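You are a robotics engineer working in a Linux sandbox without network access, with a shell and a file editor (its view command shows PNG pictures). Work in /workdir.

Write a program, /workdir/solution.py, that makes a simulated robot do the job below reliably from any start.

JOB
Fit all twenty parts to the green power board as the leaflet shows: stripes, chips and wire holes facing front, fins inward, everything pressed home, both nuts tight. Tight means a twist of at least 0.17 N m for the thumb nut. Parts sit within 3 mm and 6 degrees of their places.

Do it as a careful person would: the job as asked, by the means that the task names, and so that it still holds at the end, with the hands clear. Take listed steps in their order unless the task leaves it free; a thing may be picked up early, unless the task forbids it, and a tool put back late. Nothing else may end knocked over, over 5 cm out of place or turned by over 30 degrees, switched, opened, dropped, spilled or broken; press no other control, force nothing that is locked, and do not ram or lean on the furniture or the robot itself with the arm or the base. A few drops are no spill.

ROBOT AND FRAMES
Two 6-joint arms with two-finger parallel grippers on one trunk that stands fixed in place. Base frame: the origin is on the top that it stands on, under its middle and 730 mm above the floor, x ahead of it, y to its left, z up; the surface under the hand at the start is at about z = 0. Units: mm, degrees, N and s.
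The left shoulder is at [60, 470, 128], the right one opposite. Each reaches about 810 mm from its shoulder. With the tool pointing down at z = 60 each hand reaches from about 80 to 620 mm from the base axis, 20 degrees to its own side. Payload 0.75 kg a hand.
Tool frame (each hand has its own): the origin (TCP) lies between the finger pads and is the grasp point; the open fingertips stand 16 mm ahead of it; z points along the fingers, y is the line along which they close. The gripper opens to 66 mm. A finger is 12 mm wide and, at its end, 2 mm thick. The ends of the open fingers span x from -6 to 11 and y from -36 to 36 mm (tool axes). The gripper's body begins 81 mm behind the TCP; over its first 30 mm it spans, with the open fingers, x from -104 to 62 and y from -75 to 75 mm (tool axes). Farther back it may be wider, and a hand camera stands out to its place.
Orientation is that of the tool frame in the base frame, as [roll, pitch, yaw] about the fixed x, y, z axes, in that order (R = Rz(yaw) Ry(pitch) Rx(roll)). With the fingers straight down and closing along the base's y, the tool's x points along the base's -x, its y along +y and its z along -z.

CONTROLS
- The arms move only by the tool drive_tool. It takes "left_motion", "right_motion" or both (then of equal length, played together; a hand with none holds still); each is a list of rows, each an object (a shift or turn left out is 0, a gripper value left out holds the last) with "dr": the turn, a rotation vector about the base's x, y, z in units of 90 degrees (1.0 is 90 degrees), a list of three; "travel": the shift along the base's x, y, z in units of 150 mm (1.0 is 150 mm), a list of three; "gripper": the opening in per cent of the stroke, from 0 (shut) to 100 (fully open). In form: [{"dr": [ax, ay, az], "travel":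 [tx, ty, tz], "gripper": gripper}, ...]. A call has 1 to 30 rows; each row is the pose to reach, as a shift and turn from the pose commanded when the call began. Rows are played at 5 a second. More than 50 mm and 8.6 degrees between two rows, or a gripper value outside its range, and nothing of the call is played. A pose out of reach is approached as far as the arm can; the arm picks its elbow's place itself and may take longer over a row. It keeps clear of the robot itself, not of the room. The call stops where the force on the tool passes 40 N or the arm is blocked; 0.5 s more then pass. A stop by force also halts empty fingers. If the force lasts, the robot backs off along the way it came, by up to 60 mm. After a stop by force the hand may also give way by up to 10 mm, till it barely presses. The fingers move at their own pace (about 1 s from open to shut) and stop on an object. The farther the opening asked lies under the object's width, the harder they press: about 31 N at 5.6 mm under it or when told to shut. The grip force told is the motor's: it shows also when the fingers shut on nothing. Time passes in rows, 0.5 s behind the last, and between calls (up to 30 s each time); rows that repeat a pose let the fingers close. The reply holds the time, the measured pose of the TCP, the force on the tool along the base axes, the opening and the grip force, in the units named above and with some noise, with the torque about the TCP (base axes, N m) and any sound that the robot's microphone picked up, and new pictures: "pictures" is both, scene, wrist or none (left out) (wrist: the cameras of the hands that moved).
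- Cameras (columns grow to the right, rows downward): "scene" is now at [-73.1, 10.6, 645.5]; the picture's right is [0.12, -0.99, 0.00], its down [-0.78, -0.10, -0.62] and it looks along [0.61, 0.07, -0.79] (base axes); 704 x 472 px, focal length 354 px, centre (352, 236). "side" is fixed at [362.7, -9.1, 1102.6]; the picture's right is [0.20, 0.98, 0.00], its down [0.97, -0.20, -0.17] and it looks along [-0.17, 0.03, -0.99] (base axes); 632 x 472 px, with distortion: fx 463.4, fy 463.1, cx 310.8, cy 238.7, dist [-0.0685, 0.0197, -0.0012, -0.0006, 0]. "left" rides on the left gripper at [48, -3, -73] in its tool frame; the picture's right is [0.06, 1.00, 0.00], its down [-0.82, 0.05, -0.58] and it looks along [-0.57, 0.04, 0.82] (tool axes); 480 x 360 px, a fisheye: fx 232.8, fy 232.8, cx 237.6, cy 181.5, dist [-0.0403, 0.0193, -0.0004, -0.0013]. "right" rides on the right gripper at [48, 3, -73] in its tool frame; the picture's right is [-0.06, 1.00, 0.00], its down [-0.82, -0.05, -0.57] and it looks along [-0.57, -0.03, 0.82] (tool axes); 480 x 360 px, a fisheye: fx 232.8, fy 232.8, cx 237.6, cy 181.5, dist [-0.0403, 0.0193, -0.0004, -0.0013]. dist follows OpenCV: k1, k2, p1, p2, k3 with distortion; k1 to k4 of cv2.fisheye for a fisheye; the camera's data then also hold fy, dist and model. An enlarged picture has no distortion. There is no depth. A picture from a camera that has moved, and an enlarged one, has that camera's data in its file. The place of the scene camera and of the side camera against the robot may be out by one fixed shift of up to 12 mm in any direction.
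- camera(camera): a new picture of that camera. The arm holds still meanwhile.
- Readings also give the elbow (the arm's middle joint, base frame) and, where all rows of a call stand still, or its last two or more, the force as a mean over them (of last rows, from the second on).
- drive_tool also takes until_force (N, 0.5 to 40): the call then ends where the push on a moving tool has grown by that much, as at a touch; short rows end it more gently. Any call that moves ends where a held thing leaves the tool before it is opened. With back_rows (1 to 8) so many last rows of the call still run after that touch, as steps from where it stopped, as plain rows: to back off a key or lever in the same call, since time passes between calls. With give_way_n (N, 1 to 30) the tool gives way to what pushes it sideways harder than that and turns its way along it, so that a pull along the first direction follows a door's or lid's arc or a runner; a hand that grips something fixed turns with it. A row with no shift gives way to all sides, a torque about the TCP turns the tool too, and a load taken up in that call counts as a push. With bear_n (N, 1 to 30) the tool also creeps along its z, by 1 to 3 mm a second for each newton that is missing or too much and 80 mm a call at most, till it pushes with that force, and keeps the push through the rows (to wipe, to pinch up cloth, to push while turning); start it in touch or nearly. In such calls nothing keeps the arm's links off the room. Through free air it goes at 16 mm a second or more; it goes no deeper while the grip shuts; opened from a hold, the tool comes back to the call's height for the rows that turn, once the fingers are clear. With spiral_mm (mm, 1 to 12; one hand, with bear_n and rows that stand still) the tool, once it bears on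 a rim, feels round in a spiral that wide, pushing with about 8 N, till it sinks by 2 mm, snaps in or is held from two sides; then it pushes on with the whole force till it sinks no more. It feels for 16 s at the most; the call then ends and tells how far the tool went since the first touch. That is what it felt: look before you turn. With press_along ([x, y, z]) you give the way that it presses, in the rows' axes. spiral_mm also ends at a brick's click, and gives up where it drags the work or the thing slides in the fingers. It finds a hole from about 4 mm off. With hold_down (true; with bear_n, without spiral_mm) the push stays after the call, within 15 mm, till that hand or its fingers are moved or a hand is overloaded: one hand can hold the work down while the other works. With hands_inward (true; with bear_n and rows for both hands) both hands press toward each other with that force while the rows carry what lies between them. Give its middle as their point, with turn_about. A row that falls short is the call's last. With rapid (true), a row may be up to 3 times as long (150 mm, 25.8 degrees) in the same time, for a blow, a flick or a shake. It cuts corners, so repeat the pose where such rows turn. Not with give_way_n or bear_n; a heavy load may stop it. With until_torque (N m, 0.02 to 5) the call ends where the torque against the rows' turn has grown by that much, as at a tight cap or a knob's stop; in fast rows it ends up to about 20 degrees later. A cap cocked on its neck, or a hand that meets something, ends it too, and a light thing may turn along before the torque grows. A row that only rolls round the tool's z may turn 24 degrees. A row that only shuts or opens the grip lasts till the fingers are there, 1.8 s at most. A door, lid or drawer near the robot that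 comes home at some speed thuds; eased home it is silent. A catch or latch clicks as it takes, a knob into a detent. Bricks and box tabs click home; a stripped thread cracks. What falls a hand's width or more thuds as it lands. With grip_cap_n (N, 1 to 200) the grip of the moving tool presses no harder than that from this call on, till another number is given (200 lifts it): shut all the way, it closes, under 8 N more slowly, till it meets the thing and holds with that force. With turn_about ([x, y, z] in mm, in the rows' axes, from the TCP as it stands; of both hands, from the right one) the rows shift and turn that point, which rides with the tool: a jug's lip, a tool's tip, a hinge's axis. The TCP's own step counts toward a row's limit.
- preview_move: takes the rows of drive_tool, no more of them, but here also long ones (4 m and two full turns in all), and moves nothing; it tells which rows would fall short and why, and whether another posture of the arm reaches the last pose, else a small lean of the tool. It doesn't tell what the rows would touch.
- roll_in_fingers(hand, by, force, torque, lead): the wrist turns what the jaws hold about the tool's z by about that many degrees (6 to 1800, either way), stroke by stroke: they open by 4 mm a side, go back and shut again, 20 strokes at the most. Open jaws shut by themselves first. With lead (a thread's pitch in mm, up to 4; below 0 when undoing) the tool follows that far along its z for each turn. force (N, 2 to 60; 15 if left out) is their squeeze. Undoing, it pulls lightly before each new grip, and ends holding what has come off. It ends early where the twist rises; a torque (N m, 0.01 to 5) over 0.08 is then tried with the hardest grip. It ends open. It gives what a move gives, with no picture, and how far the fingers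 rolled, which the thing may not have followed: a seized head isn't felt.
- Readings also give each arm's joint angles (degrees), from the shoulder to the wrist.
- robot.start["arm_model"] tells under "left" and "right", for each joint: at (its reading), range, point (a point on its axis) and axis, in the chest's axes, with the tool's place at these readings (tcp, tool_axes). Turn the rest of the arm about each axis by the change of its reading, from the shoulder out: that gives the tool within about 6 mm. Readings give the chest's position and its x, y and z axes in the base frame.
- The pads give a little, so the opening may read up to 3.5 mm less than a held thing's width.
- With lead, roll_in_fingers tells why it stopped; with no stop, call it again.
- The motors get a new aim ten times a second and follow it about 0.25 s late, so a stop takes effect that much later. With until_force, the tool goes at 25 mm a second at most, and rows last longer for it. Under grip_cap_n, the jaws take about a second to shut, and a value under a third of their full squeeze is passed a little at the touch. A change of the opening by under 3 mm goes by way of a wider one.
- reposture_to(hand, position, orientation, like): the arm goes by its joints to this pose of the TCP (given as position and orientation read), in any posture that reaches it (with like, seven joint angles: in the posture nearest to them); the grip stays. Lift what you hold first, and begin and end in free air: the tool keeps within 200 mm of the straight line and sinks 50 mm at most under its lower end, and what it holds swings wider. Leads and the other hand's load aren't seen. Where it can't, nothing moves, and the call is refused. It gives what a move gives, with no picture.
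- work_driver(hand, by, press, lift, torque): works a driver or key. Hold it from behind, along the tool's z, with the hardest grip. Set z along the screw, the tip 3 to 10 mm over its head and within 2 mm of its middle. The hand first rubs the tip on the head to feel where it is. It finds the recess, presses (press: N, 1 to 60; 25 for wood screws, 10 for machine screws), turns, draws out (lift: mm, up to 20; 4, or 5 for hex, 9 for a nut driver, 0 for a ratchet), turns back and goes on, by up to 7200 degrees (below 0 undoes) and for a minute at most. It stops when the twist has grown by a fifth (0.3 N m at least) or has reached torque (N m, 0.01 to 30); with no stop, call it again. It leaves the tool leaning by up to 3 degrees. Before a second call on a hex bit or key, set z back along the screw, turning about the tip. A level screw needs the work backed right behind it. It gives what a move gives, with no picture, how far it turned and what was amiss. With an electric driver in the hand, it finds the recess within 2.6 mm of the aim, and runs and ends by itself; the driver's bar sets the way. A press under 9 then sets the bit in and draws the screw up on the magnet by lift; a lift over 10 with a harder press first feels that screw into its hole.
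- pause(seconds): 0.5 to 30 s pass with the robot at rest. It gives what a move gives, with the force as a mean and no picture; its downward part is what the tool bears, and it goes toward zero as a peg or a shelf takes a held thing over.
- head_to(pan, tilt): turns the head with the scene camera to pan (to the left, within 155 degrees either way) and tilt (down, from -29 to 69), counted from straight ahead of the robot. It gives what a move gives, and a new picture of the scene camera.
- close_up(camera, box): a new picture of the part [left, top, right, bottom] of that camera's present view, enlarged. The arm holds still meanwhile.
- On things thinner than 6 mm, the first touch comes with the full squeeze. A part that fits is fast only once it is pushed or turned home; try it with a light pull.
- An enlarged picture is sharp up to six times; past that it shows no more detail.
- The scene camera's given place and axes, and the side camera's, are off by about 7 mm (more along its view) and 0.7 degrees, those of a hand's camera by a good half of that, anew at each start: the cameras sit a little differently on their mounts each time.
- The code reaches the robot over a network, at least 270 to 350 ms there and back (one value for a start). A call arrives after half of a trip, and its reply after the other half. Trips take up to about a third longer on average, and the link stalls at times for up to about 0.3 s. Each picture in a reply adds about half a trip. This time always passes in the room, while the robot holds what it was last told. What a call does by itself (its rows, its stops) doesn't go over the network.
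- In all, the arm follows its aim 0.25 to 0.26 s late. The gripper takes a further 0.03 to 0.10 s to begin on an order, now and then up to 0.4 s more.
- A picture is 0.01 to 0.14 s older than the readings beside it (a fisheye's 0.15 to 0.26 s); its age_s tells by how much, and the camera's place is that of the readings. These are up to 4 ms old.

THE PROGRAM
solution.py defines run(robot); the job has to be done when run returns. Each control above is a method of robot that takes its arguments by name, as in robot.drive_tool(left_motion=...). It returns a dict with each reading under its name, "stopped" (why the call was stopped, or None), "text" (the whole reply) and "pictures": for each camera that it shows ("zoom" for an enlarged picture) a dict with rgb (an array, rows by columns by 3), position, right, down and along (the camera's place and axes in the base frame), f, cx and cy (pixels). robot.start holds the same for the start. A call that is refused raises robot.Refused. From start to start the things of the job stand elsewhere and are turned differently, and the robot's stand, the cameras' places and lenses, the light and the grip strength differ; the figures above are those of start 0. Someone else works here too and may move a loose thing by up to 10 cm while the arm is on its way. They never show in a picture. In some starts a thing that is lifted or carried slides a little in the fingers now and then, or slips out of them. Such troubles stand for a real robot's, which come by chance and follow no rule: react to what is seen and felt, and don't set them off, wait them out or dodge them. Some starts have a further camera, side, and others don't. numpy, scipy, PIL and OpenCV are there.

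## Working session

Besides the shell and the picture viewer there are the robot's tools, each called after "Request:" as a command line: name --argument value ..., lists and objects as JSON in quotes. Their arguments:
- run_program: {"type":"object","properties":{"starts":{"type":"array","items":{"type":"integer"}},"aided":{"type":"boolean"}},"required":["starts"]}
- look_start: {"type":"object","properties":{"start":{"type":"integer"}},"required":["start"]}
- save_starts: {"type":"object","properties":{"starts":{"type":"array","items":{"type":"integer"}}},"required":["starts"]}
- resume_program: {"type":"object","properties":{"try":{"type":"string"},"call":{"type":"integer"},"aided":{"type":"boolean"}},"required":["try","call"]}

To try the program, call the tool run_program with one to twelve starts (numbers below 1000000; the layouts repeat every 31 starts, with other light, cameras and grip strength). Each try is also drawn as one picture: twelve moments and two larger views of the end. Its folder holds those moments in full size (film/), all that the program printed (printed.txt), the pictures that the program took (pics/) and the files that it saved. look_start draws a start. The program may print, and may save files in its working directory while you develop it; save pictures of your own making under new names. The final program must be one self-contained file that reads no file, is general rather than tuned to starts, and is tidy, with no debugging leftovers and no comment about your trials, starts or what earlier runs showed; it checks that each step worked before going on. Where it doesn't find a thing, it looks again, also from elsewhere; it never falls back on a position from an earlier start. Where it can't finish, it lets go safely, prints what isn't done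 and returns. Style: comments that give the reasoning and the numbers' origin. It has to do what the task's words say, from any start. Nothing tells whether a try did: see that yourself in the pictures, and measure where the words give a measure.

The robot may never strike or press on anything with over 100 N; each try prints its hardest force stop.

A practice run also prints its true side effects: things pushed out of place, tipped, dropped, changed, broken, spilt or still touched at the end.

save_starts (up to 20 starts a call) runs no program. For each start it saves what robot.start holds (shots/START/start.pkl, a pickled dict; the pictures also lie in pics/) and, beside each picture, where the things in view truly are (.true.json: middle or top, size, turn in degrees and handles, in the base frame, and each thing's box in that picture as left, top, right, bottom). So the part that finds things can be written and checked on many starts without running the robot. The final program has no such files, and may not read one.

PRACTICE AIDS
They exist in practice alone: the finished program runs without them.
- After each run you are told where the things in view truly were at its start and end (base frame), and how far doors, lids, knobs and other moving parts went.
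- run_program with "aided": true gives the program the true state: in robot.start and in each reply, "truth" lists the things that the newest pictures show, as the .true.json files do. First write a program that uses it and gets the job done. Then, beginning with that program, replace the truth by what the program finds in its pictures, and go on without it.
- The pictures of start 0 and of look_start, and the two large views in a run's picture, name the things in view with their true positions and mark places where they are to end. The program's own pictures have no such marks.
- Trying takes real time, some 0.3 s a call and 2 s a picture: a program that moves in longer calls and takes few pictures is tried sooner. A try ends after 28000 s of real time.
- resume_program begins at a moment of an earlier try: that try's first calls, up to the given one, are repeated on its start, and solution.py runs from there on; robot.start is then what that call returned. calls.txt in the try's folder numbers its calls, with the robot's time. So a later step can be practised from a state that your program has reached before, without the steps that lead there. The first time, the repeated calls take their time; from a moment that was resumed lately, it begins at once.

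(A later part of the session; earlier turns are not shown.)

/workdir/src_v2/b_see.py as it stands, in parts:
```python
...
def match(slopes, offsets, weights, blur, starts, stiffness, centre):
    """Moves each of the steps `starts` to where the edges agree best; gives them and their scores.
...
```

```bash
cd /workdir; cat src/a_geo.py src/b_see.py
```

```text
import functools
import itertools

import cv2
import numpy as np
from scipy.spatial import ConvexHull
from scipy.spatial.distance import cdist
from scipy.spatial.transform import Rotation


# ------------------------------------------------------------------------------------------------
# Poses are 4 x 4 matrices, in millimetres. Angles are in degrees unless a name says otherwise.
# ------------------------------------------------------------------------------------------------

def pose(x=0.0, y=0.0, z=0.0, yaw=0.0, pitch=0.0, roll=0.0):
    T = np.eye(4)
    T[:3, :3] = Rotation.from_euler('xyz', [roll, pitch, yaw], degrees=True).as_matrix()
    T[:3, 3] = x, y, z
    return T


def step(d):
    """The pose of a shift d[:3] and a rotation vector d[3:]."""
    T = np.eye(4)
    T[:3, :3] = Rotation.from_rotvec(d[3:], degrees=True).as_matrix()
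    T[:3, 3] = d[:3]
    return T


def unstep(T):
    return np.r_[T[:3, 3], Rotation.from_matrix(T[:3, :3]).as_rotvec(degrees=True)]


def apply(T, points):
    return np.asarray(points) @ T[:3, :3].T + T[:3, 3]


def yaw_of(T):
    return np.degrees(np.arctan2(T[1, 0], T[0, 0]))


def tilt_of(T):
    return np.degrees(np.arccos(min(1.0, T[2, 2])))


def wrap(angle, period=360.0):
    return (angle + period / 2) % period - period / 2


inv = np.linalg.inv
norm = np.linalg.norm


# ------------------------------------------------------------------------------------------------
# Things are modelled as coloured convex solids; prints and holes are very flat solids on top.
# ------------------------------------------------------------------------------------------------

class Solid:
    """The convex hull of some points. One that isn't `traced` only hides what lies behind it."""

    def __init__(self, points, colour, traced=True):
        self.points, self.colour, self.traced = np.asarray(points, float), colour, traced

    def moved(self, T):
        return Solid(apply(T, self.points), self.colour, self.traced)


def box(x, y, z, colour, bevel=0.0, traced=True):
    """A box over three ranges (a number r stands for -r to r), its edges cut off by `bevel`."""
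    spans = np.array([(-s, s) if np.isscalar(s) else s for s in (x, y, z)], float)
    middle, half = spans.mean(1), np.abs(spans[:, 1] - spans[:, 0]) / 2
    corners = np.array(list(itertools.product((-1, 1), repeat=3)))
    cuts = 1 - np.eye(3) if bevel else np.zeros((1, 3))
    return Solid(np.vstack([middle + corners * (half - bevel * c) for c in cuts]), colour, traced)


def arc(radius, z, start=0.0, end=360.0, sides=48):
    a = np.radians(np.linspace(start, end, sides, endpoint=end - start < 360))
    return np.c_[radius * np.cos(a), radius * np.sin(a), np.full(sides, z)]


def turned(profile, colour, traced=True, **kw):
    """A body of revolution about z, from (radius, z) pairs."""
    return Solid(np.vstack([arc(r, z, **kw) for r, z in profile]), colour, traced)


def flat(outline, colour, layer=1):
    """A print on a level face: a pyramid so low that only its rim shows as an edge."""
    rim = np.asarray(outline, float) + (0, 0, 0.004 * layer)
    return Solid(np.vstack([rim, rim.mean(0) + (0, 0, 0.003)]), colour)


def disc(x, y, z, radius, colour, layer=1):
    return flat(arc(radius, z, sides=32) + (x, y, 0), colour, layer)


def patch(x, y, z, half_x, half_y, colour, layer=1):
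    return flat([(x + i * half_x, y + j * half_y, z) for i in (-1, 1) for j in (-1, 1)], colour, layer)


class Shape:
    """Solids joined to one rigid thing, with the tables that rays and edge tracing need."""

    def __init__(self, solids):
        self.solids = solids
        self.points = np.vstack([s.points for s in solids])
        self.colours = np.array([s.colour for s in solids], float)
        self.centres = np.array([(s.points.min(0) + s.points.max(0)) / 2 for s in solids])
        self.radii = np.array([norm(s.points - c, axis=1).max() for s, c in zip(solids, self.centres)])
        self.planes, ends, faces, first = [], [np.zeros((0, 2), int)], [np.zeros((0, 2, 3))], 0
        for solid in solids:
            hull = ConvexHull(solid.points)
            self.planes.append(hull.equations[np.unique(hull.equations.round(6), axis=0, return_index=True)[1]])
            i, k = np.nonzero(hull.neighbors > np.arange(len(hull.neighbors))[:, None])
            normals = np.stack([hull.equations[i, :3], hull.equations[hull.neighbors[i, k], :3]], 1)
            real = solid.traced & ((normals[:, 0] * normals[:, 1]).sum(1) < 0.9999)
            ends.append(first + np.c_[hull.simplices[i, (k + 1) % 3], hull.simplices[i, (k + 2) % 3]][real])
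            faces.append(normals[real])
            first += len(solid.points)
        self.ends, self.faces = np.vstack(ends), np.vstack(faces)
        self.sharp = (self.faces[:, 0] * self.faces[:, 1]).sum(1) < np.cos(np.radians(25))

    def blank(self):
        """The same thing without edges to trace."""
        return Shape([Solid(s.points, s.colour, False) for s in self.solids])


def cast(things, origin, rays):
    """Distance, colour and index of the first of `things`, (shape, pose) pairs, on each unit ray."""
    distance = np.full(len(rays), np.inf)
    colour, which = np.full((len(rays), 3), np.nan), np.full(len(rays), -1)
    for index, (shape, T) in enumerate(things):
        o, d = apply(inv(T), origin), rays @ T[:3, :3]
        centres = shape.centres - o
        passes = (centres ** 2).sum(1)[:, None] - (centres @ d.T) ** 2 < shape.radii[:, None] ** 2
        for k in np.nonzero(passes.any(1))[0]:
            near, planes = np.nonzero(passes[k])[0], shape.planes[k]
            slope = d[near] @ planes[:, :3].T
            t = -(planes[:, :3] @ o + planes[:, 3]) / np.where(slope == 0, 1e-12, slope)
            enter, leave = np.where(slope < 0, t, 0).max(1), np.where(slope >= 0, t, np.inf).min(1)
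            hit = (enter < leave) & (enter < distance[near])
            distance[near[hit]], colour[near[hit]], which[near[hit]] = enter[hit], shape.colours[k], index
    return distance, colour, which


def gap(points, things):
    """The least distance of the points from `things`, rather too small than too large."""
    least = 30.0
    for shape, T in things:
        local = apply(inv(T), points)
        for k in np.nonzero(cdist(shape.centres, local).min(1) < shape.radii + least)[0]:
            planes, own = shape.planes[k], shape.solids[k].points
            from_box = norm(local - np.clip(local, own.min(0), own.max(0)), axis=1)
            from_faces = (local @ planes[:, :3].T + planes[:, 3]).max(1)
            least = min(least, np.where(from_box > 0, np.maximum(from_box, from_faces), from_faces).min())
    return least


def skin(solids, parts=7):
    """Points spread over the faces of the solids."""
    shares = np.array([(i, j, parts - i - j) for i in range(parts + 1) for j in range(parts + 1 - i)]) / parts
    points = [(shares @ s.points[ConvexHull(s.points).simplices]).reshape(-1, 3) for s in solids]
    return np.unique(np.vstack(points).round(1), axis=0)
# ------------------------------------------------------------------------------------------------
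# Finding modelled things in pictures
# ------------------------------------------------------------------------------------------------

def camera_pose(picture):
    T = np.eye(4)
    T[:3, :3] = Rotation.from_matrix(np.array([picture[k] for k in ('right', 'down', 'along')]).T).as_matrix()
    T[:3, 3] = picture['position']
    return T


class View:
    """A picture without distortion, and the pose that its camera is taken to have."""

    def __init__(self, picture, T):
        self.rgb = cv2.GaussianBlur(picture['rgb'].astype(np.float32), (0, 0), 0.7)
        self.f, self.centre, self.T = picture['f'], np.array([picture['cx'], picture['cy']]), T
        self.size = np.array(self.rgb.shape[1::-1])
        self.raw = picture['rgb']  #DBG

    def project(self, points):
        p = apply(inv(self.T), points)
        return self.f * p[..., :2] / np.maximum(p[..., 2:], 1.0) + self.centre

    def rays(self, pixels):
        d = np.c_[(pixels - self.centre) / self.f, np.ones(len(pixels))] @ self.T[:3, :3].T
        return d / norm(d, axis=1)[:, None]

    def holds(self, pixels, margin=3):
        return ((pixels > margin) & (pixels < self.size - margin)).all(-1)

    def read(self, pixels):
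        """Colours at a two-dimensional array of places; a pixel's middle lies at .5."""
        return cv2.remap(self.rgb, (pixels - 0.5).astype(np.float32), None, cv2.INTER_CUBIC,
                         borderMode=cv2.BORDER_REPLICATE)


def tint(rgb):
    """Log colour, with brightness counting little: it changes with shade, the hue hardly does."""
    logs = np.log(np.maximum(rgb, 0) + 12)
    return logs - 0.6 * logs.mean(-1, keepdims=True)


class Trace:
    """Points on the edges of `things` that the view should show, and the edges found near them."""

    def __init__(self, view, things, others, spacing=4.0, most=900):
        self.view = view
        eye, ends, self.source = view.T[:3, 3], [], []
        for shape, T in things:
            towards = apply(inv(T), eye) - shape.points[shape.ends[:, 0]]
            lit = (shape.faces * towards[:, None]).sum(2) > 0
            shown = shape.ends[(lit[:, 0] != lit[:, 1]) | (shape.sharp & lit.all(1))]
            ends.append(apply(T, shape.points)[shown])
            self.source.append(shown)
        ends = np.vstack(ends)
        depth = apply(inv(view.T), ends.mean(1))[:, 2]
        pixels = view.project(ends)
        seen = (depth > 20) & (pixels.max(1) > 0).all(1) & (pixels.min(1) < view.size).all(1)
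        across = np.cross(ends[:, 1] - ends[:, 0], (ends.mean(1) - eye) / norm(ends.mean(1) - eye, axis=1)[:, None])
        lengths = np.r_[0, np.cumsum(seen * norm(across, axis=1) * view.f / np.maximum(depth, 20))]
        marks = np.arange(spacing / 2, lengths[-1], spacing)
        edge = np.searchsorted(lengths, marks) - 1
        share = (marks - lengths[edge]) / (lengths[edge + 1] - lengths[edge])
        direction = ends[edge, 1] - ends[edge, 0]
        points = ends[edge, 0] + share[:, None] * direction
        pixels = view.project(points)
        along = view.project(points + 1e-3 * direction) - pixels
        normals = along[:, ::-1] * (1, -1) / np.maximum(norm(along, axis=1), 1e-12)[:, None]
        keep = np.nonzero(view.holds(pixels))[0]
        sides = np.vstack([pixels[keep] + s * normals[keep] for s in (0, -1, 1)])
        distance, colour, _ = cast(things + others, eye, view.rays(sides))
        free = np.nonzero(distance[:len(keep)] > norm(points[keep] - eye, axis=1) - 0.3)[0]
        free = free[np.linspace(0, len(free) - 1, min(most, len(free))).astype(int)]
        keep, colour = keep[free], colour.reshape(3, -1, 3)[:, free]
        self.points, self.pixels, self.normals = points[keep], pixels[keep], normals[keep]
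        self.edge, self.share = edge[keep], share[keep]
        self.contrast = tint(colour[2]) - tint(colour[1])

    def slopes(self, pivot):
        """How far each point moves across its edge, in pixels, per unit of a step made at `pivot`."""
        local = apply(inv(pivot), self.points)
        moved = [self.view.project(apply(pivot @ step(0.01 * e), local)) for e in np.eye(6)]
        return np.stack([((m - self.pixels) * self.normals).sum(1) / 0.01 for m in moved], 1)

    def measure(self, reach, folds=True):
        """Offsets and weights of the likeliest edges within `reach` pixels of each point.

        Folds within one colour are faint and would be drawn to a stronger edge next to them, so
        they are of use only once the pose is nearly right.
        """
        s = np.arange(-reach - 3, reach + 4.0)
        line = self.pixels[:, None] + s[:, None] * self.normals[:, None]
        aside = self.normals[:, None, ::-1] * (1, -1)
        rgb = sum(self.view.read(line + t * aside) for t in (-1.5, 0, 1.5)) / 3
        rise = norm(rgb[:, 3:-1] - rgb[:, 1:-3], axis=2)
        left, mid, right = rise[:, :-2], rise[:, 1:-1], rise[:, 2:]
        peak = (mid > left) & (mid >= right) & self.view.holds(line[:, 3:-3], 1)
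        offset = s[3:-3] + 0.5 * (left - right) / np.minimum(left - 2 * mid + right, -1e-6)
        strength = (mid / (rgb[:, 3:-3].mean(2) + 40)) ** 2
        # An edge between two known colours has to change the right way; a fold may change either way.
        change = tint(rgb[:, 5:-1]) - tint(rgb[:, 1:-5])
        contrast = np.nan_to_num(self.contrast)[:, None]
        agree = (change * contrast).sum(2) / (norm(change, axis=2) * norm(contrast, axis=2) + 1e-6)
        known = norm(contrast, axis=2) > 0.05
        self.sure = known[:, 0] | np.isnan(self.contrast[:, 0])
        trust = np.where(known, np.clip(0.35 + 0.8 * agree, 0.03, 1), np.where(self.sure[:, None], 0.7, 0.3 * folds))
        weight = peak * trust * strength / (strength + 0.12 ** 2)
        best = np.argsort(-weight, axis=1)[:, :5 + int(reach) // 8]
        return np.take_along_axis(offset * peak, best, 1), np.take_along_axis(weight, best, 1)


def match(slopes, offsets, weights, blur, starts, stiffness, centre):
    """Moves each of the steps `starts` to where the edges agree best; gives them and their scores.

    Each point is drawn to the found edges within about `blur` pixels; a spring of the given
    stiffness ties the step to `centre`. Neighbouring points err together, so they count a fraction.
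    """
    steps, count = starts, 0.3
    for _ in range(4):
        gap = offsets - (steps @ slopes.T)[..., None]
        pull = weights * np.exp(-0.5 * (gap / blur) ** 2)
        total = pull.sum(2) + 0.15
        hold = count * pull.sum(2) / total / blur ** 2
        information = np.einsum('hn,ni,nj->hij', hold, slopes, slopes, optimize=True) + stiffness
        force = count * ((pull * gap).sum(2) / total / blur ** 2) @ slopes - (steps - centre) @ stiffness
        steps = steps + np.linalg.solve(information, force[..., None])[..., 0]
    spring = 0.5 * np.einsum('hi,ij,hj->h', steps - centre, stiffness, steps - centre)
    return steps, count * np.log(total / 0.15).sum(1) - spring, information


class Fit:
    """Shifts and turns `things` as one until their edges lie on those in the views.

    `sigma` is how far they may be off, as a step (mm, degrees) made at the pose `pivot`. The result
    has `move` (to multiply their poses with), `step`, `error` (its standard deviations), `count`
    (the edge points in view) and `quality` (the share of them that the picture bears out).
    """

    def __init__(self, views, things, others, pivot, sigma):
        sigma = np.array(sigma, float)
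        stiffness = np.diag(sigma ** -2.0)
        self.step, self.error, self.move = np.zeros(6), sigma, np.eye(4)
        self.count = self.quality = self.score = 0
        random = np.random.default_rng(0)
        for stage in range(4):
            moved = [(shape, self.move @ T) for shape, T in things]
            self.traces = [Trace(view, moved, others, most=(350, 500, 900, 900)[stage]) for view in views]
            self.traces = [t for t in self.traces if len(t.points) > 8]
            if not self.traces:
                return
            slopes = np.vstack([t.slopes(self.move @ pivot) for t in self.traces])
            width = (1.0, 0.25, 0.0, 0.0)[stage]
            doubt = np.percentile(norm(slopes * sigma, axis=1), 80) * width
            found = [t.measure(int(np.clip(2.5 * doubt, 5, 90)), folds=stage == 3) for t in self.traces]
            offsets, weights = (np.vstack(f) for f in zip(*found))
            steps, blur = np.zeros((1, 6)), max(doubt / 4, (1.5, 1.5, 1.5, 0.9)[stage])
            if width:
                # Try many steps drawn from the doubt, and follow the most promising ones.
                steps = np.vstack([steps, random.normal(size=(1500, 6)) * sigma * width])
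                grid = np.arange(-100, 101.0)
                table = (weights[:, None] * np.exp(-0.5 * ((offsets[:, None] - grid[:, None]) / blur) ** 2)).sum(2)
                at = np.clip((steps @ slopes.T).round().astype(int) + 100, 0, 200)
                scores = np.log(table + 0.15)[np.arange(len(slopes)), at].sum(1)
                steps = steps[np.r_[0, np.argsort(-scores)[:24]]]
            while True:
                steps, scores, information = match(slopes, offsets, weights, blur, steps, stiffness, -self.step)
                best = np.argsort(-scores)[:max(4, len(steps) * 2 // 3)]
                steps, scores, information = steps[best], scores[best], information[best]
                if blur <= (2.5, 1.2, 0.8, 0.6)[stage]:
                    break
                blur *= 0.65
            self.step = unstep(step(self.step) @ step(steps[0]))
            self.move = pivot @ step(self.step) @ inv(pivot)
        sure = np.concatenate([t.sure for t in self.traces])
        gap = offsets - (slopes @ steps[0])[:, None]
        self.borne = (weights * (np.abs(gap) < 1.2)).max(1) > 0.25
        self.count, self.quality = sure.sum(), self.borne[sure].sum() / max(sure.sum(), 1)
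        self.error, self.score = np.sqrt(np.diag(inv(information[0]))), scores[0]


def find(view, things, pivot, reach, yaws, grain, ground=(), cover=()):
    """Rough search for `things` within `reach` of `pivot`, turned about it by any of `yaws`.

    The picture is redrawn as seen from above on the plane of the pivot, at `grain` mm a pixel, and
    compared by colour with the model drawn the same way, on a rim of `ground`; what `cover` hides is
    left out. Gives (misfit, move) pairs, the best first.
    """
    eye, origin = view.T[:3, 3], pivot[:3, 3]
    corners = np.vstack([apply(T, shape.points) for shape, T in things])
    cast_down = eye + (corners - eye) * ((origin[2] - eye[2]) / (corners[:, 2:] - eye[2]))
    half = min(int(norm(cast_down - origin, axis=1).max() / grain) + 4, 80)
    shift = int(reach / grain)

    def plane(n):
        x, y = np.mgrid[-n:n + 1, -n:n + 1] * grain
        return origin + np.stack([x, y, 0 * x], -1)

    pixels = view.project(plane(half + shift))
    hidden = cast(cover, eye, view.rays(pixels.reshape(-1, 2)))[2].reshape(pixels.shape[:2]) >= 0
    seen = cv2.erode((view.holds(pixels) & ~hidden).astype(np.float32), np.ones((3, 3)))
    image = cv2.GaussianBlur(tint(view.read(pixels)), (0, 0), 0.6) * seen[..., None]
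    rays = plane(half).reshape(-1, 3) - eye
    rays /= norm(rays, axis=1)[:, None]
    results = []
    for yaw in yaws:
        turn = pose(*origin, yaw) @ pose(*-origin)
        _, colour, which = cast([(shape, turn @ T) for shape, T in things] + list(ground), eye, rays)
        mask = ((which >= 0) & (which < len(things))).reshape(2 * half + 1, -1).astype(np.float32)
        if ground:
            mask = cv2.dilate(mask, np.ones((7, 7))) * (which >= 0).reshape(mask.shape)
        model = (np.nan_to_num(tint(colour)).reshape(*mask.shape, 3) * mask[..., None]).astype(np.float32)

        def total(a, b):
            return cv2.matchTemplate(a.astype(np.float32), b.astype(np.float32), cv2.TM_CCORR)

        # Mean squared difference over the pixels in view, less most of what a colour cast explains.
        count = total(seen, mask)
        square = total((image ** 2).sum(2), mask) - 2 * total(image, model) + total(seen, (model ** 2).sum(2))
        count_safe = np.maximum(count, 1)
        bias = sum((total(image[..., c], mask) - total(seen, model[..., c])) ** 2 for c in range(3))
        misfit = (square - 0.7 * bias / count_safe) / count_safe
        misfit[count < max(0.6 * count.max(), 1)] = np.inf
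        i, j = np.unravel_index(np.argmin(misfit), misfit.shape)
        results.append((misfit[i, j], pose((i - shift) * grain, (j - shift) * grain) @ turn))
    return sorted(results, key=lambda r: r[0])
```

```bash
cd /workdir; cat src/c_models.py; cat dev/show.py; cat dev/lib.py | head -80; ls dev exp
```

```text
# ------------------------------------------------------------------------------------------------
# The kit. Sizes were measured from enlarged pictures taken from several sides. The board's frame
# lies in the middle of its top face, x to the back and y to the left. A part's frame lies in the
# middle of the face that it stands on, and is parallel to the board's once the part is fitted.
# ------------------------------------------------------------------------------------------------

GREEN, FOAM, TABLE = (40, 92, 58), (105, 140, 168), (68, 108, 94)
WHITE, BLACK, HOLE, STEEL = (200, 205, 205), (36, 36, 40), (12, 12, 14), (145, 152, 165)
YELLOW, BLUE, NAVY, RED = (185, 165, 35), (35, 75, 160), (38, 46, 85), (150, 42, 48)
LIME, BROWN, BRASS, COPPER = (48, 140, 70), (128, 64, 40), (120, 100, 25), (150, 95, 50)


def relay():
    return [box(P('relay.x', 10), P('relay.y', 15), (0, P('relay.h', 22)), BLACK, P('relay.b', 1))]


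def film_capacitor():
    return [box(P('film.x', 7.5), P('film.y', 16), (0, P('film.h', 25)), YELLOW, P('film.b', 1))]


def large_transformer():
    top = P('lT.h', 44)
    return [box(P('lT.bx', 20), P('lT.by', 20), (0, P('lT.bh', 4)), BLACK, P('lT.bb', 0.6)),
            box(P('lT.x', 9), P('lT.y', 26.7), (P('lT.z', 4), top - 0.2), BLACK, P('lT.b', 1)),
            box(P('lT.tx', 6), P('lT.ty', 27), (4, top), YELLOW, 0.2),
            box(P('lT.cx', 22), P('lT.cy', 18), (P('lT.c0', 11), P('lT.c1', 36)), YELLOW, P('lT.cb', 4))]


def small_transformer():
    top = P('sT.h', 25)
    return [box(P('sT.bx', 12.5), P('sT.by', 11), (0, P('sT.bh', 3)), BLACK, P('sT.bb', 0.6)),
            box(P('sT.x', 5.5), P('sT.y', 13.2), (P('sT.z', 3), top - 0.2), BLACK, P('sT.b', 1)),
            box(P('sT.tx', 3.5), P('sT.ty', 13.5), (3, top), BLUE, 0.2),
            box(P('sT.cx', 12), P('sT.cy', 9), (P('sT.c0', 7), P('sT.c1', 20)), BLUE, P('sT.cb', 2.5))]


def choke():
    r, w, b, inner = P('chk.r', 17.8), P('chk.w', 9), P('chk.b', 1.5), P('chk.i', 7)
    loop = [(r, w - b), (r - b, w), (inner + b, w), (inner, w - b)]
    wire = Solid([(x, j * P('chk.t', 0.7), k * z) for x, z in loop for j in (-1, 1) for k in (-1, 1)], COPPER)
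    ring = [wire.moved(pose(yaw=P('chk.a', 0) * 3 + k * 360 / 22)) for k in range(22)]
    ring.append(turned([(P('chk.cr', 16.3), k * P('chk.cw', 7.5)) for k in (-1, 1)], (60, 115, 75), traced=False))
    return [box(P('chk.bx', 10), P('chk.by', 16), (0, P('chk.bh', 3)), WHITE, P('chk.bb', 0.6)),
            *[s.moved(pose(0, 0, P('chk.z', 21), pitch=90)) for s in ring]]


def striped_capacitor():
    r, h, b, s = P('cap.r', 15), P('cap.h', 45), P('cap.b', 1.2), P('cap.s', 26)
    stripe = [(r + 0.1, P('cap.s0', 3)), (r + 0.1, h - b), (r - b + 0.1, h + 0.05)]
    return [turned([(r, 0), (r, h - b), (r - b, h)], NAVY),
            turned(stripe, WHITE, start=180 - s, end=180 + s, sides=8),
            flat(np.vstack([arc(r - b + 0.1, h + 0.05, 180 - s, 180 + s, 8), [(-1, 0, h + 0.05)]]), WHITE),
            disc(0, 0, h + 0.06, P('cap.d', 11.5), (170, 174, 184), 2)]


def heat_sink():
    """Fins towards -x; the two transistors sit on the back."""
    y, h, back = P('hs.y', 45), P('hs.h', 42), P('hs.back', 12)
    return [box((P('hs.front', -12), back), y, (h - 1.2, h), STEEL, 0.3),
            box((-12, back), y, (0, h - 1.3), STEEL, traced=False),
            *[box((back, P('hs.tx', 16.5)), (k * P('hs.t0', 14), k * P('hs.t1', 30)), (P('hs.tz0', 10), P('hs.tz1', 31)),
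                  BLACK, 0.6) for k in (-1, 1)]]


def fan():
    side = P('fan.w', 7.5)
    hubs = [disc(0, 0, side, P('fan.hub', 8), WHITE).moved(pose(0, 0, 25, roll=r)) for r in (-90, 90)]
    return [box(P('fan.x', 25), side, (0, P('fan.h', 50)), BLACK), *hubs]


def clamp_bar():
    h = P('bar.h', 9)
    return [box(P('bar.x', 20), P('bar.y', 46), (0, h), BROWN),
            *[disc(0, k * P('bar.hy', 30), h, P('bar.hr', 3), HOLE) for k in (-1, 1)]]


def thumb_nut():
    r, h, b = P('nut.r', 11.2), P('nut.h', 16), P('nut.b', 0.6)
    return [turned([(r, P('nut.z', 6)), (r, h - b), (r - b, h)], BLACK),
            turned([(P('nut.n', 6), 0), (P('nut.n', 6), 6)], BLACK, traced=False),
            disc(0, 0, h, P('nut.hole', 3), HOLE)]


def fuse():
    """Its frame lies in the middle of its axis."""
    r, end, cap = P('fuse.r', 5.1), P('fuse.l', 19), P('fuse.c', 10.5)
    caps = [turned([(r, k * cap), (r, k * (end - 0.6)), (r - 0.6, k * end)], STEEL, traced=False) for k in (-1, 1)]
    tube = turned([(P('fuse.t', 4.9), -cap), (P('fuse.t', 4.9), cap)], (200, 195, 175))
    return [s.moved(pose(roll=90)) for s in (tube, *caps)]


def terminal_block():
    x, h = P('term.x', 7), P('term.h', 16)
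    wires = [patch(0, k * P('term.p', 7.6), x, P('term.wh', 3), P('term.ww', 2.5), HOLE).moved(pose(0, 0, P('term.wz', 6), pitch=-90))
             for k in (-1, 0, 1)]
    screws = [disc(P('term.sx', 0), k * P('term.p', 7.6), h + P('term.sz', 0.3), P('term.sr', 2.3), STEEL) for k in (-1, 0, 1)]
    return [box(x, P('term.y', 12.5), (0, h), LIME, P('term.b', 0.8)), *wires, *screws]


def blue_card():
    t = P('card.t', 0.8)
    return [box(t, P('blue.y', 25), (0, P('blue.h', 30)), BLUE, 0.2),
            box((P('card.cx', -3.3), -t), (P('blue.c0', -6), P('blue.c1', 14)), (P('blue.cz0', 12), P('blue.cz1', 20)), BLACK, 0.5)]


def red_card():
    t = P('card.t', 0.8)
    return [box(t, P('red.y', 19), (0, P('red.h', 30)), RED, 0.2),
            box((P('card.cx', -3.3), -t), (P('red.c0', -5), P('red.c1', 11)), (P('red.cz0', 12), P('red.cz1', 20)), BLACK, 0.5)]


def board():
    solids = [box(P('pcb.x', 100), P('pcb.y', 140), (-1.6, 0), GREEN),
              box(106, 146, (-10, -2), (60, 62, 68), traced=False),
              box(118, 158, (-20, -10), (105, 112, 125), traced=False)]
    line = P('pcb.line', 0.3)

    def pads(x, y, places):
        for dx, dy in places:
            solids.extend([disc(x + dx, y + dy, 0, P('pcb.ring', 3), (165, 170, 170), 3), disc(x + dx, y + dy, 0, P('pcb.hole', 1.55), HOLE, 4)])

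    def printed(x, y, half_x, half_y, places):
        solids.extend([patch(x, y, 0, half_x + line, half_y + line, WHITE), patch(x, y, 0, half_x - line, half_y - line, GREEN, 2)])
        pads(x, y, places)

    for y in (115, 73, 31, -11):
        r = P('pcb.capr', 16)
        solids += [disc(-70, y, 0, r + line, WHITE),
                   flat(arc(r - line, 0, -P('pcb.capa', 125), P('pcb.capa', 125), 32) + (-70, y, 0), GREEN, 2)]
        pads(-70, y, [(-5, 0), (5, 0)])
    for y in (100, 42):
        printed(-22, y, P('pcb.fx', 8.5), P('pcb.fy', 17), [(0, -13.5), (0, 13.5)])
    for x in (26, 74):
        printed(x, 60, P('pcb.hx', 13), P('pcb.hy', 46), [(0, -36), (0, 36)])
    printed(-12, -16, P('pcb.sx', 13.5), P('pcb.sy', 14.5), itertools.product((-10, 10), (-8, 8)))
    printed(62, -36, P('pcb.lx', 23), P('pcb.ly', 28), itertools.product((-17, 17), (-15, 15)))
    printed(74, -109, P('pcb.cx', 12), P('pcb.cy', 19), [(0, -12), (0, 12)])
    printed(28, -109, P('pcb.rx', 11), P('pcb.ry', 16), [(6, 11), (-6, 11), (0, -11)])
    for y in (P('post.y0', 30), P('post.y1', 90)):
        r, h, s, top = P('post.r', 4), P('post.h', 40), P('post.s', 2.5), P('post.top', 62)
        solids += [s.moved(pose(P('post.x', 50), y)) for s in (
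            turned([(r, 0), (r, h)], BRASS, sides=6), turned([(s, h), (s, top - s), (0.7 * s, top - 0.3 * s), (0.1, top)], WHITE, sides=16))]
    for k in (-1, 1):
        x0, x1, x2, y0, y1, h = P('g.x0', 18), P('g.x1', 25.5), P('g.x2', 28.5), P('g.y0', 8), P('g.y1', 11), P('g.h', 14)
        walls = [box((k * x1, k * x2), y1, (0, h), WHITE, P('g.b', 0.7))]
        walls += [box((k * x0, k * x1), (j * y0, j * y1), (0, h), WHITE, P('g.b', 0.7)) for j in (-1, 1)]
        solids += [s.moved(pose(P('g.x', 50), P('g.y', 124))) for s in walls]

    def socket(x, y, half_x, half_y, height, wall_x, wall_y, colour):
        solids.extend([box((x - half_x, x + half_x), (y - half_y, y + half_y), (0, height), colour),
                       patch(x, y, height, half_x - wall_x, half_y - wall_y, np.array(colour) * 0.4)])

    socket(P('sb.x', -14), P('sb.y', -100), P('s.hx', 5), P('sb.hy', 26), P('s.h', 8), P('s.wx', 3.5), P('s.wy', 4), WHITE)
    socket(P('sr.x', -47), P('sr.y', -94), P('s.hx', 5), P('sr.hy', 20), P('s.h', 8), P('s.wx', 3.5), P('s.wy', 4), WHITE)
    socket(P('st.x', -79), P('st.y', -118), P('st.hx', 8), P('st.hy', 13), P('st.h', 9), P('st.wx', 3), P('st.wy', 3), LIME)
    for k in (-1, 1):
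        y0, y1, h = P('cl.y0', 11.5), P('cl.y1', 17.5), P('cl.h', 13)
        clip = [box((j * P('cl.x0', 5.3), j * P('cl.x1', 7.3)), (k * y0, k * y1), (0, h), BRASS, 0.4) for j in (-1, 1)]
        clip += [box(6, (k * y0, k * y1), (0, P('cl.z', 3)), BRASS),
                 box(P('cl.sx', 3), (k * P('cl.s0', 19.6), k * P('cl.s1', 21.6)), (0, P('cl.sh', 10)), BRASS, 0.4)]
        solids += [s.moved(pose(P('cl.x', -79), P('cl.y', -65))) for s in clip]
    for k in (-1, 1):
        solids.append(box(11, (k * 136, k * 158), (-10, P('knob.h', 12)), RED, traced=False))
    return solids


def finger():
    """The finger on the tool's +y side with the grip shut: a wedge that meets the other at its tip."""
    tip = [(P('f.near', 7.3), 0, 16), (P('f.far', -2.4), 0, 16)]
    root = [(x, y, -25) for x in (P('f.nx', 16), P('f.fx', -16.5)) for y in (P('f.ny', 4), P('f.oy', 18))]
    knuckle = turned([(12, 6.5), (12, 28)], BLACK, traced=False, sides=16).moved(pose(13.5, 0, -49, roll=-90))
    shank = Solid([(x, y, z) for x, y0, z in ((16.5, 3.3, -24), (-17, 3.3, -24), (21, 6, -60), (-30, 6, -55), (21, 6, -80), (-21, 6, -80))
                   for y in (y0, 20 if z > -30 else 36)], BLACK, traced=False)
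    return [Solid(tip + root, BLACK), knuckle, shank]


def finger_pair(opening):
    right = finger()
    left = [s.moved(np.diag([1, -1, 1, 1.0])) for s in right]
    return [s.moved(pose(y=opening / 2)) for s in right] + [s.moved(pose(y=-opening / 2)) for s in left]


def gripper_body():
    """What stands behind the fingers: the body as the robot's data give it, and the camera."""
    return [box((-104, 62), 75, (-111, -81), BLACK), box((32, 76), 23, (-105, -62), BLACK)]


def mat(half_x, half_y):
    """Its frame lies in the middle of the foam's top face."""
    return [box(half_x, half_y, (P('mat.z', -10), 0), FOAM), box(half_x, half_y, (-14, P('mat.z', -10)), BLACK, traced=False)]
import sys,pickle,cv2,numpy as np,os
from PIL import Image,ImageDraw
def im(f,scale=1,gamma=.7,marks=True):
    d=pickle.load(open(f,'rb'));rgb=cv2.imdecode(d['rgb'],1)[...,::-1]
    I=Image.fromarray((255*(rgb/255)**gamma).astype(np.uint8)).resize((int(rgb.shape[1]*scale),int(rgb.shape[0]*scale)),Image.BICUBIC);D=ImageDraw.Draw(I)
    if marks and d['traces'] and d['borne'] is not None:
        for p,k in zip(np.vstack(d['traces'])*scale,d['borne']): D.rectangle([p[0]-.9,p[1]-.9,p[0]+.3,p[1]+.3],fill=(0,255,255) if k else (255,0,0))
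    if rgb.shape[0]==rgb.shape[1]: I=I.rotate(180)
    ImageDraw.Draw(I).text((2,2),os.path.basename(f)[:-4],fill=(255,255,0));return I
if __name__=='__main__':
    import glob
    from lib import sheet
    run=sys.argv[1];sc=float(sys.argv[2])
    sheet([im(f,sc,marks=not os.environ.get('RAW')) for n in sys.argv[3:] for f in sorted(glob.glob(f'/workdir/runs/{run}/f{int(n):04d}_*.pkl'))[-1:]],width=int(os.environ.get('W',1500)))
import json, os, sys, pickle, glob
import numpy as np
from PIL import Image, ImageDraw
PF='/workdir/dev/params.json'
PV=json.load(open(PF)) if os.path.exists(PF) else {}
USED={}
def P(n,d):
    USED[n]=d
    return PV.get(n,d)
for _f in ('a_geo','b_see','c_models'):
    exec(compile(open(f'/workdir/src/{_f}.py').read(),f'/workdir/src/{_f}.py','exec'))
np.set_printoptions(precision=2,suppress=True,linewidth=160)
def saveP(): json.dump({k:round(float(v),3) for k,v in PV.items()},open(PF,'w'),indent=0,sort_keys=True)
def pic(path):
    path=path.replace('.png','')
    c=json.load(open(path+'.json')); c['rgb']=np.array(Image.open(path+'.png').convert('RGB'))
    return c
def view(path,T=None):
    c=pic(path); v=View(c,camera_pose(c) if T is None else T); v.name=os.path.basename(path); v.pic=c; return v
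def overlay(v,things,others=[],scale=2,gamma=0.7,crop=False,rot=False):
    t=Trace(v,things,others,spacing=3,most=5000)
    im=Image.fromarray((255*(v.pic['rgb']/255)**gamma).astype(np.uint8)).resize(tuple(int(x) for x in v.size*scale),Image.BICUBIC)
    d=ImageDraw.Draw(im)
    if len(t.points):
        o,w=t.measure(5); ok=(w*(np.abs(o)<1.2)).max(1)>0.25
        for p,k in zip(t.pixels*scale,ok): d.rectangle([p[0]-.9,p[1]-.9,p[0]+.4,p[1]+.4],fill=(0,255,255) if k else (255,0,0))
        if crop:
            a=t.pixels.min(0)*scale-25;b=t.pixels.max(0)*scale+25; im=im.crop((*a.astype(int),*b.astype(int)))
    if rot: im=im.rotate(180)
    ImageDraw.Draw(im).text((2,2),v.name,fill=(255,255,0))
    return im
def sheet(ims,out='/workdir/tmp/m.png',width=1500):
    x=y=h=0;pos=[]
    for i in ims:
        if x+i.width>width and x: x=0;y+=h;h=0
        pos.append((x,y));x+=i.width;h=max(h,i.height)
    W=Image.new('RGB',(max(p[0]+i.width for p,i in zip(pos,ims)),y+h))
    for p,i in zip(pos,ims): W.paste(i,p)
    W.save(out)
def bundle(obs,free,iters=(6,4,3,2,1.5,1,1,.8,.8),psig=1.5,verbose=True):
    """obs: dicts(view, make (-> solids, world frame), others, group (shared camera step), sigma, pivot)."""
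    groups=[]
    for o in obs:
        if o['group'] not in groups: groups.append(o['group'])
    G=len(groups); n=len(free); acc={g:np.zeros(6) for g in groups}
    p0=np.array([PV.get(k,USED[k]) for k in free],float)
    for k,v in zip(free,p0): PV[k]=v
    for blur in iters:
        cache={}
        for o in obs:
            m=o['make']
            if m not in cache:
                sh=Shape(m()); D=[]
                for k in free:
                    PV[k]+=.01; D.append((np.vstack([s.points for s in m()])-sh.points)/.01); PV[k]-=.01
                cache[m]=(sh,np.array(D).reshape(n,-1,3))
        rows=[];offs=[];wts=[]
        for o in obs:
            sh,D=cache[o['make']]; v=o['view']; T=o.get('T',np.eye(4))
            t=Trace(v,[(sh,T)],o.get('others',[]),most=o.get('most',1500))
            if len(t.points)<10: continue
            J=np.zeros((len(t.points),6*G+n)); g=groups.index(o['group'])
            J[:,6*g:6*g+6]=t.slopes(o['pivot'])
            e=t.source[0][t.edge]
            for j in range(n):
                d=(D[j][e[:,0]]*(1-t.share[:,None])+D[j][e[:,1]]*t.share[:,None])@T[:3,:3].T
                J[:,6*G+j]=((v.project(t.points+.01*d)-t.pixels)*t.normals).sum(1)/.01
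            sc=o.get('scale',1)
            a,b=t.measure(int(max(5,4*max(iters))),folds=blur<.9);rows.append(J/sc);offs.append(a/sc);wts.append(b)
        J=np.vstack(rows);a=np.vstack(offs);b=np.vstack(wts)
        sig=np.r_[np.concatenate([next(o['sigma'] for o in obs if o['group']==g) for g in groups]),np.full(n,psig)]
        cen=-np.r_[np.concatenate([acc[g] for g in groups]),np.array([PV[k] for k in free])-p0]
        x=np.zeros(len(sig))
        for _ in range(8):
            gap=a-(J@x)[:,None]; pull=b*np.exp(-.5*(gap/blur)**2); tot=pull.sum(1)+.15
            H=(J*(.3*pull.sum(1)/tot/blur**2)[:,None]).T@J+np.diag(sig**-2.)
            x=x+np.linalg.solve(H,J.T@(.3*(pull*gap).sum(1)/tot/blur**2)-(x-cen)/sig**2)
        for o in obs:
            g=groups.index(o['group']); M=o['pivot']@step(x[6*g:6*g+6])@inv(o['pivot']); o['view'].T=inv(M)@o['view'].T
        for i,g in enumerate(groups): acc[g]+=x[6*i:6*i+6]
dev:
an1.py
an2.py
an3.py
an4.py
an5.py
f_board.py
f_board2.py
f_board3.py
f_fing.py
f_mat.py
f_mat2.py
f_mat3.py
ids.txt
kin0.py
layout.py
lg.sh
lib.py
params.json
plot.py
reach.py
show.py
vis0.py
x_base.py
x_leaf.py

exp:
e1.py
e10.py
e11.py
e12.py
e2.py
e3.py
e4.py
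e5.py
e6.py
e7.py
e8.py
e9.py
full.py
```

```bash
cd /workdir; cat > dev/res.py <<'EOF'
import sys,re,glob,os
import numpy as np
run=sys.argv[1]
rows={}
for d in sorted(glob.glob(f'/workdir/runs/{run}_start*'),key=lambda s:int(s.split('start')[-1])):
    s=int(d.split('start')[-1])
    if not os.path.exists(d+'/log.txt'): continue
    for l in open(d+'/log.txt'):
        m=re.match(r'(\d+) \d+s RESULT (.*) q([\d.]+) \[(.*)\]',l)
        if m:
            v=np.array(m.group(4).split(),float); q=float(m.group(3))
            bad=q<0.55 or np.hypot(*v[:2])>1.3 or abs(v[2])>1 or np.abs(v[3:]).max()>2.5
            rows.setdefault(m.group(2),[]).append((s,m.group(1),q,v,bad))
for k,r in rows.items():
    ok=[x for x in r if not x[4]]
    print(k,len(ok),'q%.2f-%.2f'%(min(x[2] for x in ok),max(x[2] for x in ok)) if ok else '', 'mean',np.mean([x[3] for x in ok],0).round(1) if ok else '','sd',np.std([x[3] for x in ok],0).round(1) if ok else '')
    for x in r:
        if x[4]: print('     s%d n%s q%.2f'%x[:3],x[3].round(1))
EOF
python dev/res.py 024; for s in 0 1 2 3 4 5 6 7 8 9 10 11; do echo -n "s$s: RETRY $(grep -c RETRY runs/024_start$s/log.txt) SPIRAL $(grep -c SPIRAL runs/024_start$s/log.txt) | "; done
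```

```text
relay 3 q0.95-0.97 mean [-0.2 -0.3 -0.7  0.5  0.8  0.1] sd [0.1 0.1 0.1 0.2 0.1 0.6]
     s3 n45 q0.90 [-0.1  0.2 -1.4  0.8  2.2  0.2]
     s4 n50 q0.85 [ 0.1 -0.4 -1.6  0.5  0.9  0.1]
     s5 n42 q0.89 [-0.1 -0.3 -1.5  0.6  1.2  0.3]
     s6 n50 q0.91 [-0.  -0.2 -1.2  0.5  1.4  0.4]
     s8 n47 q0.91 [-0.1 -0.2 -1.8  0.9  1.4  0.3]
     s9 n49 q0.38 [-0.1  1.6 -0.4 -2.3  1.  -0.6]
     s10 n46 q0.98 [ 0.2 -0.3 -2.3  0.2  1.4 -0.2]
     s11 n53 q0.93 [-0.3  0.1 -1.4 -0.7  0.3 -0.4]
small transformer 6 q0.85-0.96 mean [-0.3  0.2  0.3  0.4 -0.2  0.5] sd [0.1 0.3 0.5 0.5 0.5 0.5]
     s2 n92 q0.90 [-0.3 -0.1  1.2  0.7 -1.4  0.3]
     s4 n81 q0.92 [-0.1  0.2  1.  -0.1 -0.7 -0.1]
     s6 n80 q0.89 [-0.2 -0.2  1.4  0.4 -1.   0.4]
     s7 n75 q0.90 [-0.3 -0.1  1.   0.7 -1.2  0.4]
     s9 n84 q0.89 [-0.3  0.4  1.1  0.4 -1.4  0.2]
     s11 n99 q0.90 [-0.3 -0.3  1.2  0.4 -0.9  0.1]
right film capacitor 5 q0.97-1.00 mean [-0.   0.3 -0.1  0.   0.3  0.1] sd [0.3 0.2 0.2 0.2 0.1 0.2]
     s0 n140 q1.00 [-1.6  0.6  0.3  0.2  2.6  0. ]
     s1 n112 q0.99 [-1.6  0.4  0.2 -0.1  2.7 -0.2]
     s4 n118 q0.97 [-1.6 -0.3  0.3 -0.2  2.6 -0.1]
     s7 n110 q0.93 [-1.6  0.6  0.1  0.2  2.7 -0.1]
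     s8 n115 q0.94 [-1.9  0.3  0.7 -0.4  2.9 -0.1]
     s9 n116 q0.97 [-1.8  0.4  0.6 -0.5  2.7 -0.2]
     s10 n127 q0.95 [-1.8  0.6  0.6  0.1  2.8  0.2]
left film capacitor 9 q0.93-1.00 mean [-0.2  0.  -0.   0.3  0.2  0.1] sd [0.3 0.3 0.2 0.3 0.1 0.1]
     s2 n158 q0.99 [-1.6  0.5  0.5 -0.   2.8 -0.1]
     s6 n147 q0.99 [-1.7  0.6  0.5  0.5  2.6  0.1]
     s8 n145 q0.92 [-1.9  0.2  1.  -0.2  2.9 -0.2]
terminal block 4 q1.00-1.00 mean [-0.4 -0.6  0.7  0.3 -1.  -0.2] sd [0.1 0.  0.1 0.3 0.6 0.5]
     s4 n220 q0.98 [-0.3 -0.4  1.1  0.  -0.2 -0.1]
     s5 n160 q0.98 [-0.4  0.1  1.4  0.4 -1.2 -0.1]
     s6 n199 q1.00 [-0.5 -0.5  1.3  0.5 -1.  -0.8]
     s8 n200 q1.00 [-0.5 -0.6  1.2  0.7 -1.6 -0.2]
     s9 n175 q0.98 [-0.5 -0.5  1.2 -0.4 -1.1 -0.5]
     s10 n192 q1.00 [-0.3 -0.6  1.2  0.2 -0.3 -0. ]
     s11 n210 q1.00 [-0.5 -0.5  1.3  0.6 -1.4  0.2]
fuse 10 q0.95-1.00 mean [ 0.  -0.4  0.3 -0.   0.   0. ] sd [0.  0.4 0.4 0.1 0.  0.1]
     s1 n233 q0.95 [-0.3  0.5  1.8  0.1  0.   0.3]
     s9 n202 q0.91 [-0.  -0.   1.4 -0.  -0.   0.2]
ring choke 2 q0.85-0.87 mean [ 0.3 -0.4  0.   0.  -0.9 -0.3] sd [0.4 0.2 0.  0.1 0.1 0.1]
     s0 n261 q0.89 [-1.  -1.   0.2 -0.9  1.4  0.4]
     s2 n252 q0.80 [ 0.7 -1.2  1.  -0.6 -1.6  0. ]
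     s4 n300 q0.84 [-0.8  0.2  1.   0.3  1.9  1.4]
     s6 n262 q0.83 [-1.2 -1.4  1.6 -0.3  0.7 -0.8]
     s7 n270 q0.89 [-1.  -1.2  1.  -0.7  2.   1.3]
     s8 n265 q0.84 [-1.  -1.4  1.  -1.1  0.4 -1.1]
     s9 n234 q0.85 [-0.9 -0.7  1.8  0.3  1.3  0.6]
     s10 n254 q0.90 [-1.1 -0.8  0.4 -0.6  1.2  0.8]
     s11 n304 q0.81 [ 0.1 -0.1  1.1  0.8 -0.5  0.1]
large transformer 11 q0.85-0.91 mean [-0.4 -0.3  0.1 -0.1  0.1  0.1] sd [0.3 0.3 0.5 0.5 0.2 0.1]
fan 8 q0.90-1.00 mean [-0.4 -0.   0.1 -0.1  0.3 -0.1] sd [0.2 0.2 0.2 0.6 0.4 0.3]
     s1 n355 q0.92 [-0.9  0.2  1.  -0.3  1.7 -0.6]
front heat sink 6 q0.90-0.98 mean [-0.5 -0.5  0.7 -0.5  0.9  0. ] sd [0.2 0.3 0.2 0.2 0.2 0.1]
     s0 n420 q0.89 [-0.7 -0.3  1.  -0.5  0.4 -0.2]
     s2 n405 q0.98 [-0.4 -1.1  1.  -0.5  1.1 -0. ]
     s6 n476 q0.96 [-0.4 -0.8  1.2 -0.6  0.5 -0.1]
     s8 n404 q0.96 [-0.4 -1.3  1.5 -1.   0.8  0.1]
     s9 n374 q0.96 [-0.4 -0.9  1.1 -0.8  0.8 -0.1]
     s10 n395 q0.99 [-0.9 -0.8  1.6 -0.9  1.2 -0. ]
left thumb nut 7 q0.85-1.00 mean [ 0.3  0.1  0.3 -0.1  0.1  0. ] sd [0.2 0.1 0.4 0.3 0.3 0.1]
     s3 n555 q0.95 [ 0.1 -0.4  1.3  0.6 -0.3  0.1]
     s6 n723 q0.87 [ 0.3 -0.5 -1.1 -0.  -0.7 -0. ]
     s8 n608 q0.88 [-0.2  0.8  1.4 -1.3  0.  -0.2]
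     s10 n613 q0.92 [ 0.4 -0.3  1.4 -0.  -0.2  0. ]
striped capacitor 1 9 q0.95-0.99 mean [ 0.3  0.   0.6 -0.2 -0.4 -0.1] sd [0.1 0.1 0.2 0.5 0.2 0.4]
     s8 n636 q0.98 [ 0.1  0.   1.6  0.5 -0.8 -0.9]
     s9 n535 q0.95 [ 0.4  0.1  2.1 -1.1 -0.8 -0.3]
striped capacitor 2 6 q0.86-0.98 mean [ 0.4  0.1  0.1 -0.6 -0.4 -0.2] sd [0.2 0.1 0.6 0.7 0.2 0.2]
     s1 n695 q0.33 [ 0.2 -0.3  0.3  0.1 -2.   0. ]
     s4 n712 q0.94 [ 0.4  0.2  2.2 -1.  -0.8 -0.2]
     s9 n568 q0.87 [ 0.5  0.3 -1.3 -0.9 -1.2 -0.2]
     s11 n729 q0.84 [ 0.3  0.1  1.7 -1.4 -0.9  0. ]
striped capacitor 3 7 q0.93-0.98 mean [ 0.2  0.   0.6 -0.2 -0.6  0. ] sd [0.1 0.1 0.1 0.4 0.4 0.2]
     s1 n728 q0.32 [ 0.8  0.4 -1.2 -0.9  2.3  0.6]
     s2 n742 q0.93 [ 0.5  0.1  1.1 -1.  -0.5  0.5]
     s5 n652 q0.97 [ 0.3  0.2  1.3  0.4 -0.2  0.1]
     s8 n700 q0.91 [ 0.2 -0.   1.2 -1.3 -0.8 -0. ]
     s10 n770 q0.96 [ 0.6  0.   1.2  0.1 -0.6 -0.6]
striped capacitor 4 3 q0.93-0.99 mean [ 0.6  0.1 -0.3 -1.  -1.  -0.2] sd [0.4 0.2 0.5 0.9 0.1 0.3]
     s0 n956 q0.99 [0.6 0.2 1.6 0.2 0.  0.2]
     s1 n772 q0.20 [-0.8 -1.1 -3.8  2.6  0.5  0.2]
     s4 n806 q0.97 [ 0.  -0.   1.6 -0.6 -0.8  0.2]
     s6 n971 q0.85 [ 0.5  1.   2.5 -1.  -0.9  0. ]
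     s7 n749 q0.98 [ 1.  -0.1 -1.3 -0.2 -0.9  0.3]
     s8 n733 q0.89 [ 0.2  0.2 -2.2 -0.4 -0.  -0.7]
     s10 n801 q0.94 [ 1.3 -0.2 -1.6 -0.2 -1.4 -0.3]
     s11 n821 q0.94 [ 0.2  0.1  1.1 -0.6  0.4  0.1]
red card 12 q0.92-0.99 mean [ 0.3 -0.3 -0.1  0.6 -1.   0.1] sd [0.2 0.4 0.6 0.5 0.5 0.4]
blue card 9 q0.89-1.00 mean [ 0.3 -0.  -0.1 -0.  -0.8 -0. ] sd [0.4 0.3 0.3 0.4 0.5 0.3]
     s5 n740 q0.86 [-0.5  0.4 -0.1 -0.3 -3.1 -0.3]
     s6 n1036 q0.82 [-0.3  0.1 -0.2 -0.3 -3.2 -0.3]
rear heat sink 2 q0.96-0.98 mean [-0.6  0.6  0.9  0.6  1.2 -0. ] sd [0.2 0.4 0.  0.  0.3 0.1]
     s1 n385 q0.97 [-1.2  1.1  1.3  0.8  0.8 -0. ]
     s2 n375 q0.96 [-1.3  1.3  1.4  0.3  1.1 -0. ]
     s4 n413 q0.96 [-0.9  0.2  1.1  0.8  1.  -0.2]
     s5 n323 q0.95 [-1.2  0.5  1.   0.8  1.4 -0. ]
     s7 n397 q0.97 [-0.9  0.5  1.2  0.6  0.8  0.3]
     s8 n357 q0.95 [-1.2  1.5  1.7  1.   1.1 -0.1]
     s9 n345 q0.97 [-1.3  1.3  1.7  0.7  1.   0. ]
     s10 n364 q0.96 [-1.4  0.9  1.6  0.6  1.  -0.2]
clamp bar 10 q0.93-0.99 mean [-0.4  0.  -0.2 -0.2 -0.1 -0. ] sd [0.3 0.6 0.2 0.2 0.2 0.2]
     s6 n508 q0.98 [-0.3  0.6 -1.7 -0.7  4.8 -0.1]
right thumb nut 7 q0.92-1.00 mean [ 0.2  0.   0.1 -0.  -0.1 -0. ] sd [0.1 0.1 0.5 0.2 0.3 0.1]
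     s2 n518 q0.86 [ 0.5  0.3  1.1 -0.4 -0.1  0. ]
     s3 n456 q0.94 [ 0.7 -0.2  1.4 -0.8 -0.1  0.1]
     s10 n512 q0.87 [ 0.4  0.1  1.4 -0.4  0.2 -0. ]
     s11 n541 q0.83 [ 0.3  0.1  1.3 -0.2  0.5 -0.1]
s0: RETRY 8 SPIRAL 7 | s1: RETRY 4 SPIRAL 5 | s2: RETRY 7 SPIRAL 7 | s3: RETRY 1 SPIRAL 1 | s4: RETRY 8 SPIRAL 9 | s5: RETRY 2 SPIRAL 2 | s6: RETRY 13 SPIRAL 15 | s7: RETRY 6 SPIRAL 6 | s8: RETRY 2 SPIRAL 2 | s9: RETRY 4 SPIRAL 6 | s10: RETRY 9 SPIRAL 9 | s11: RETRY 5 SPIRAL 6 | 
```

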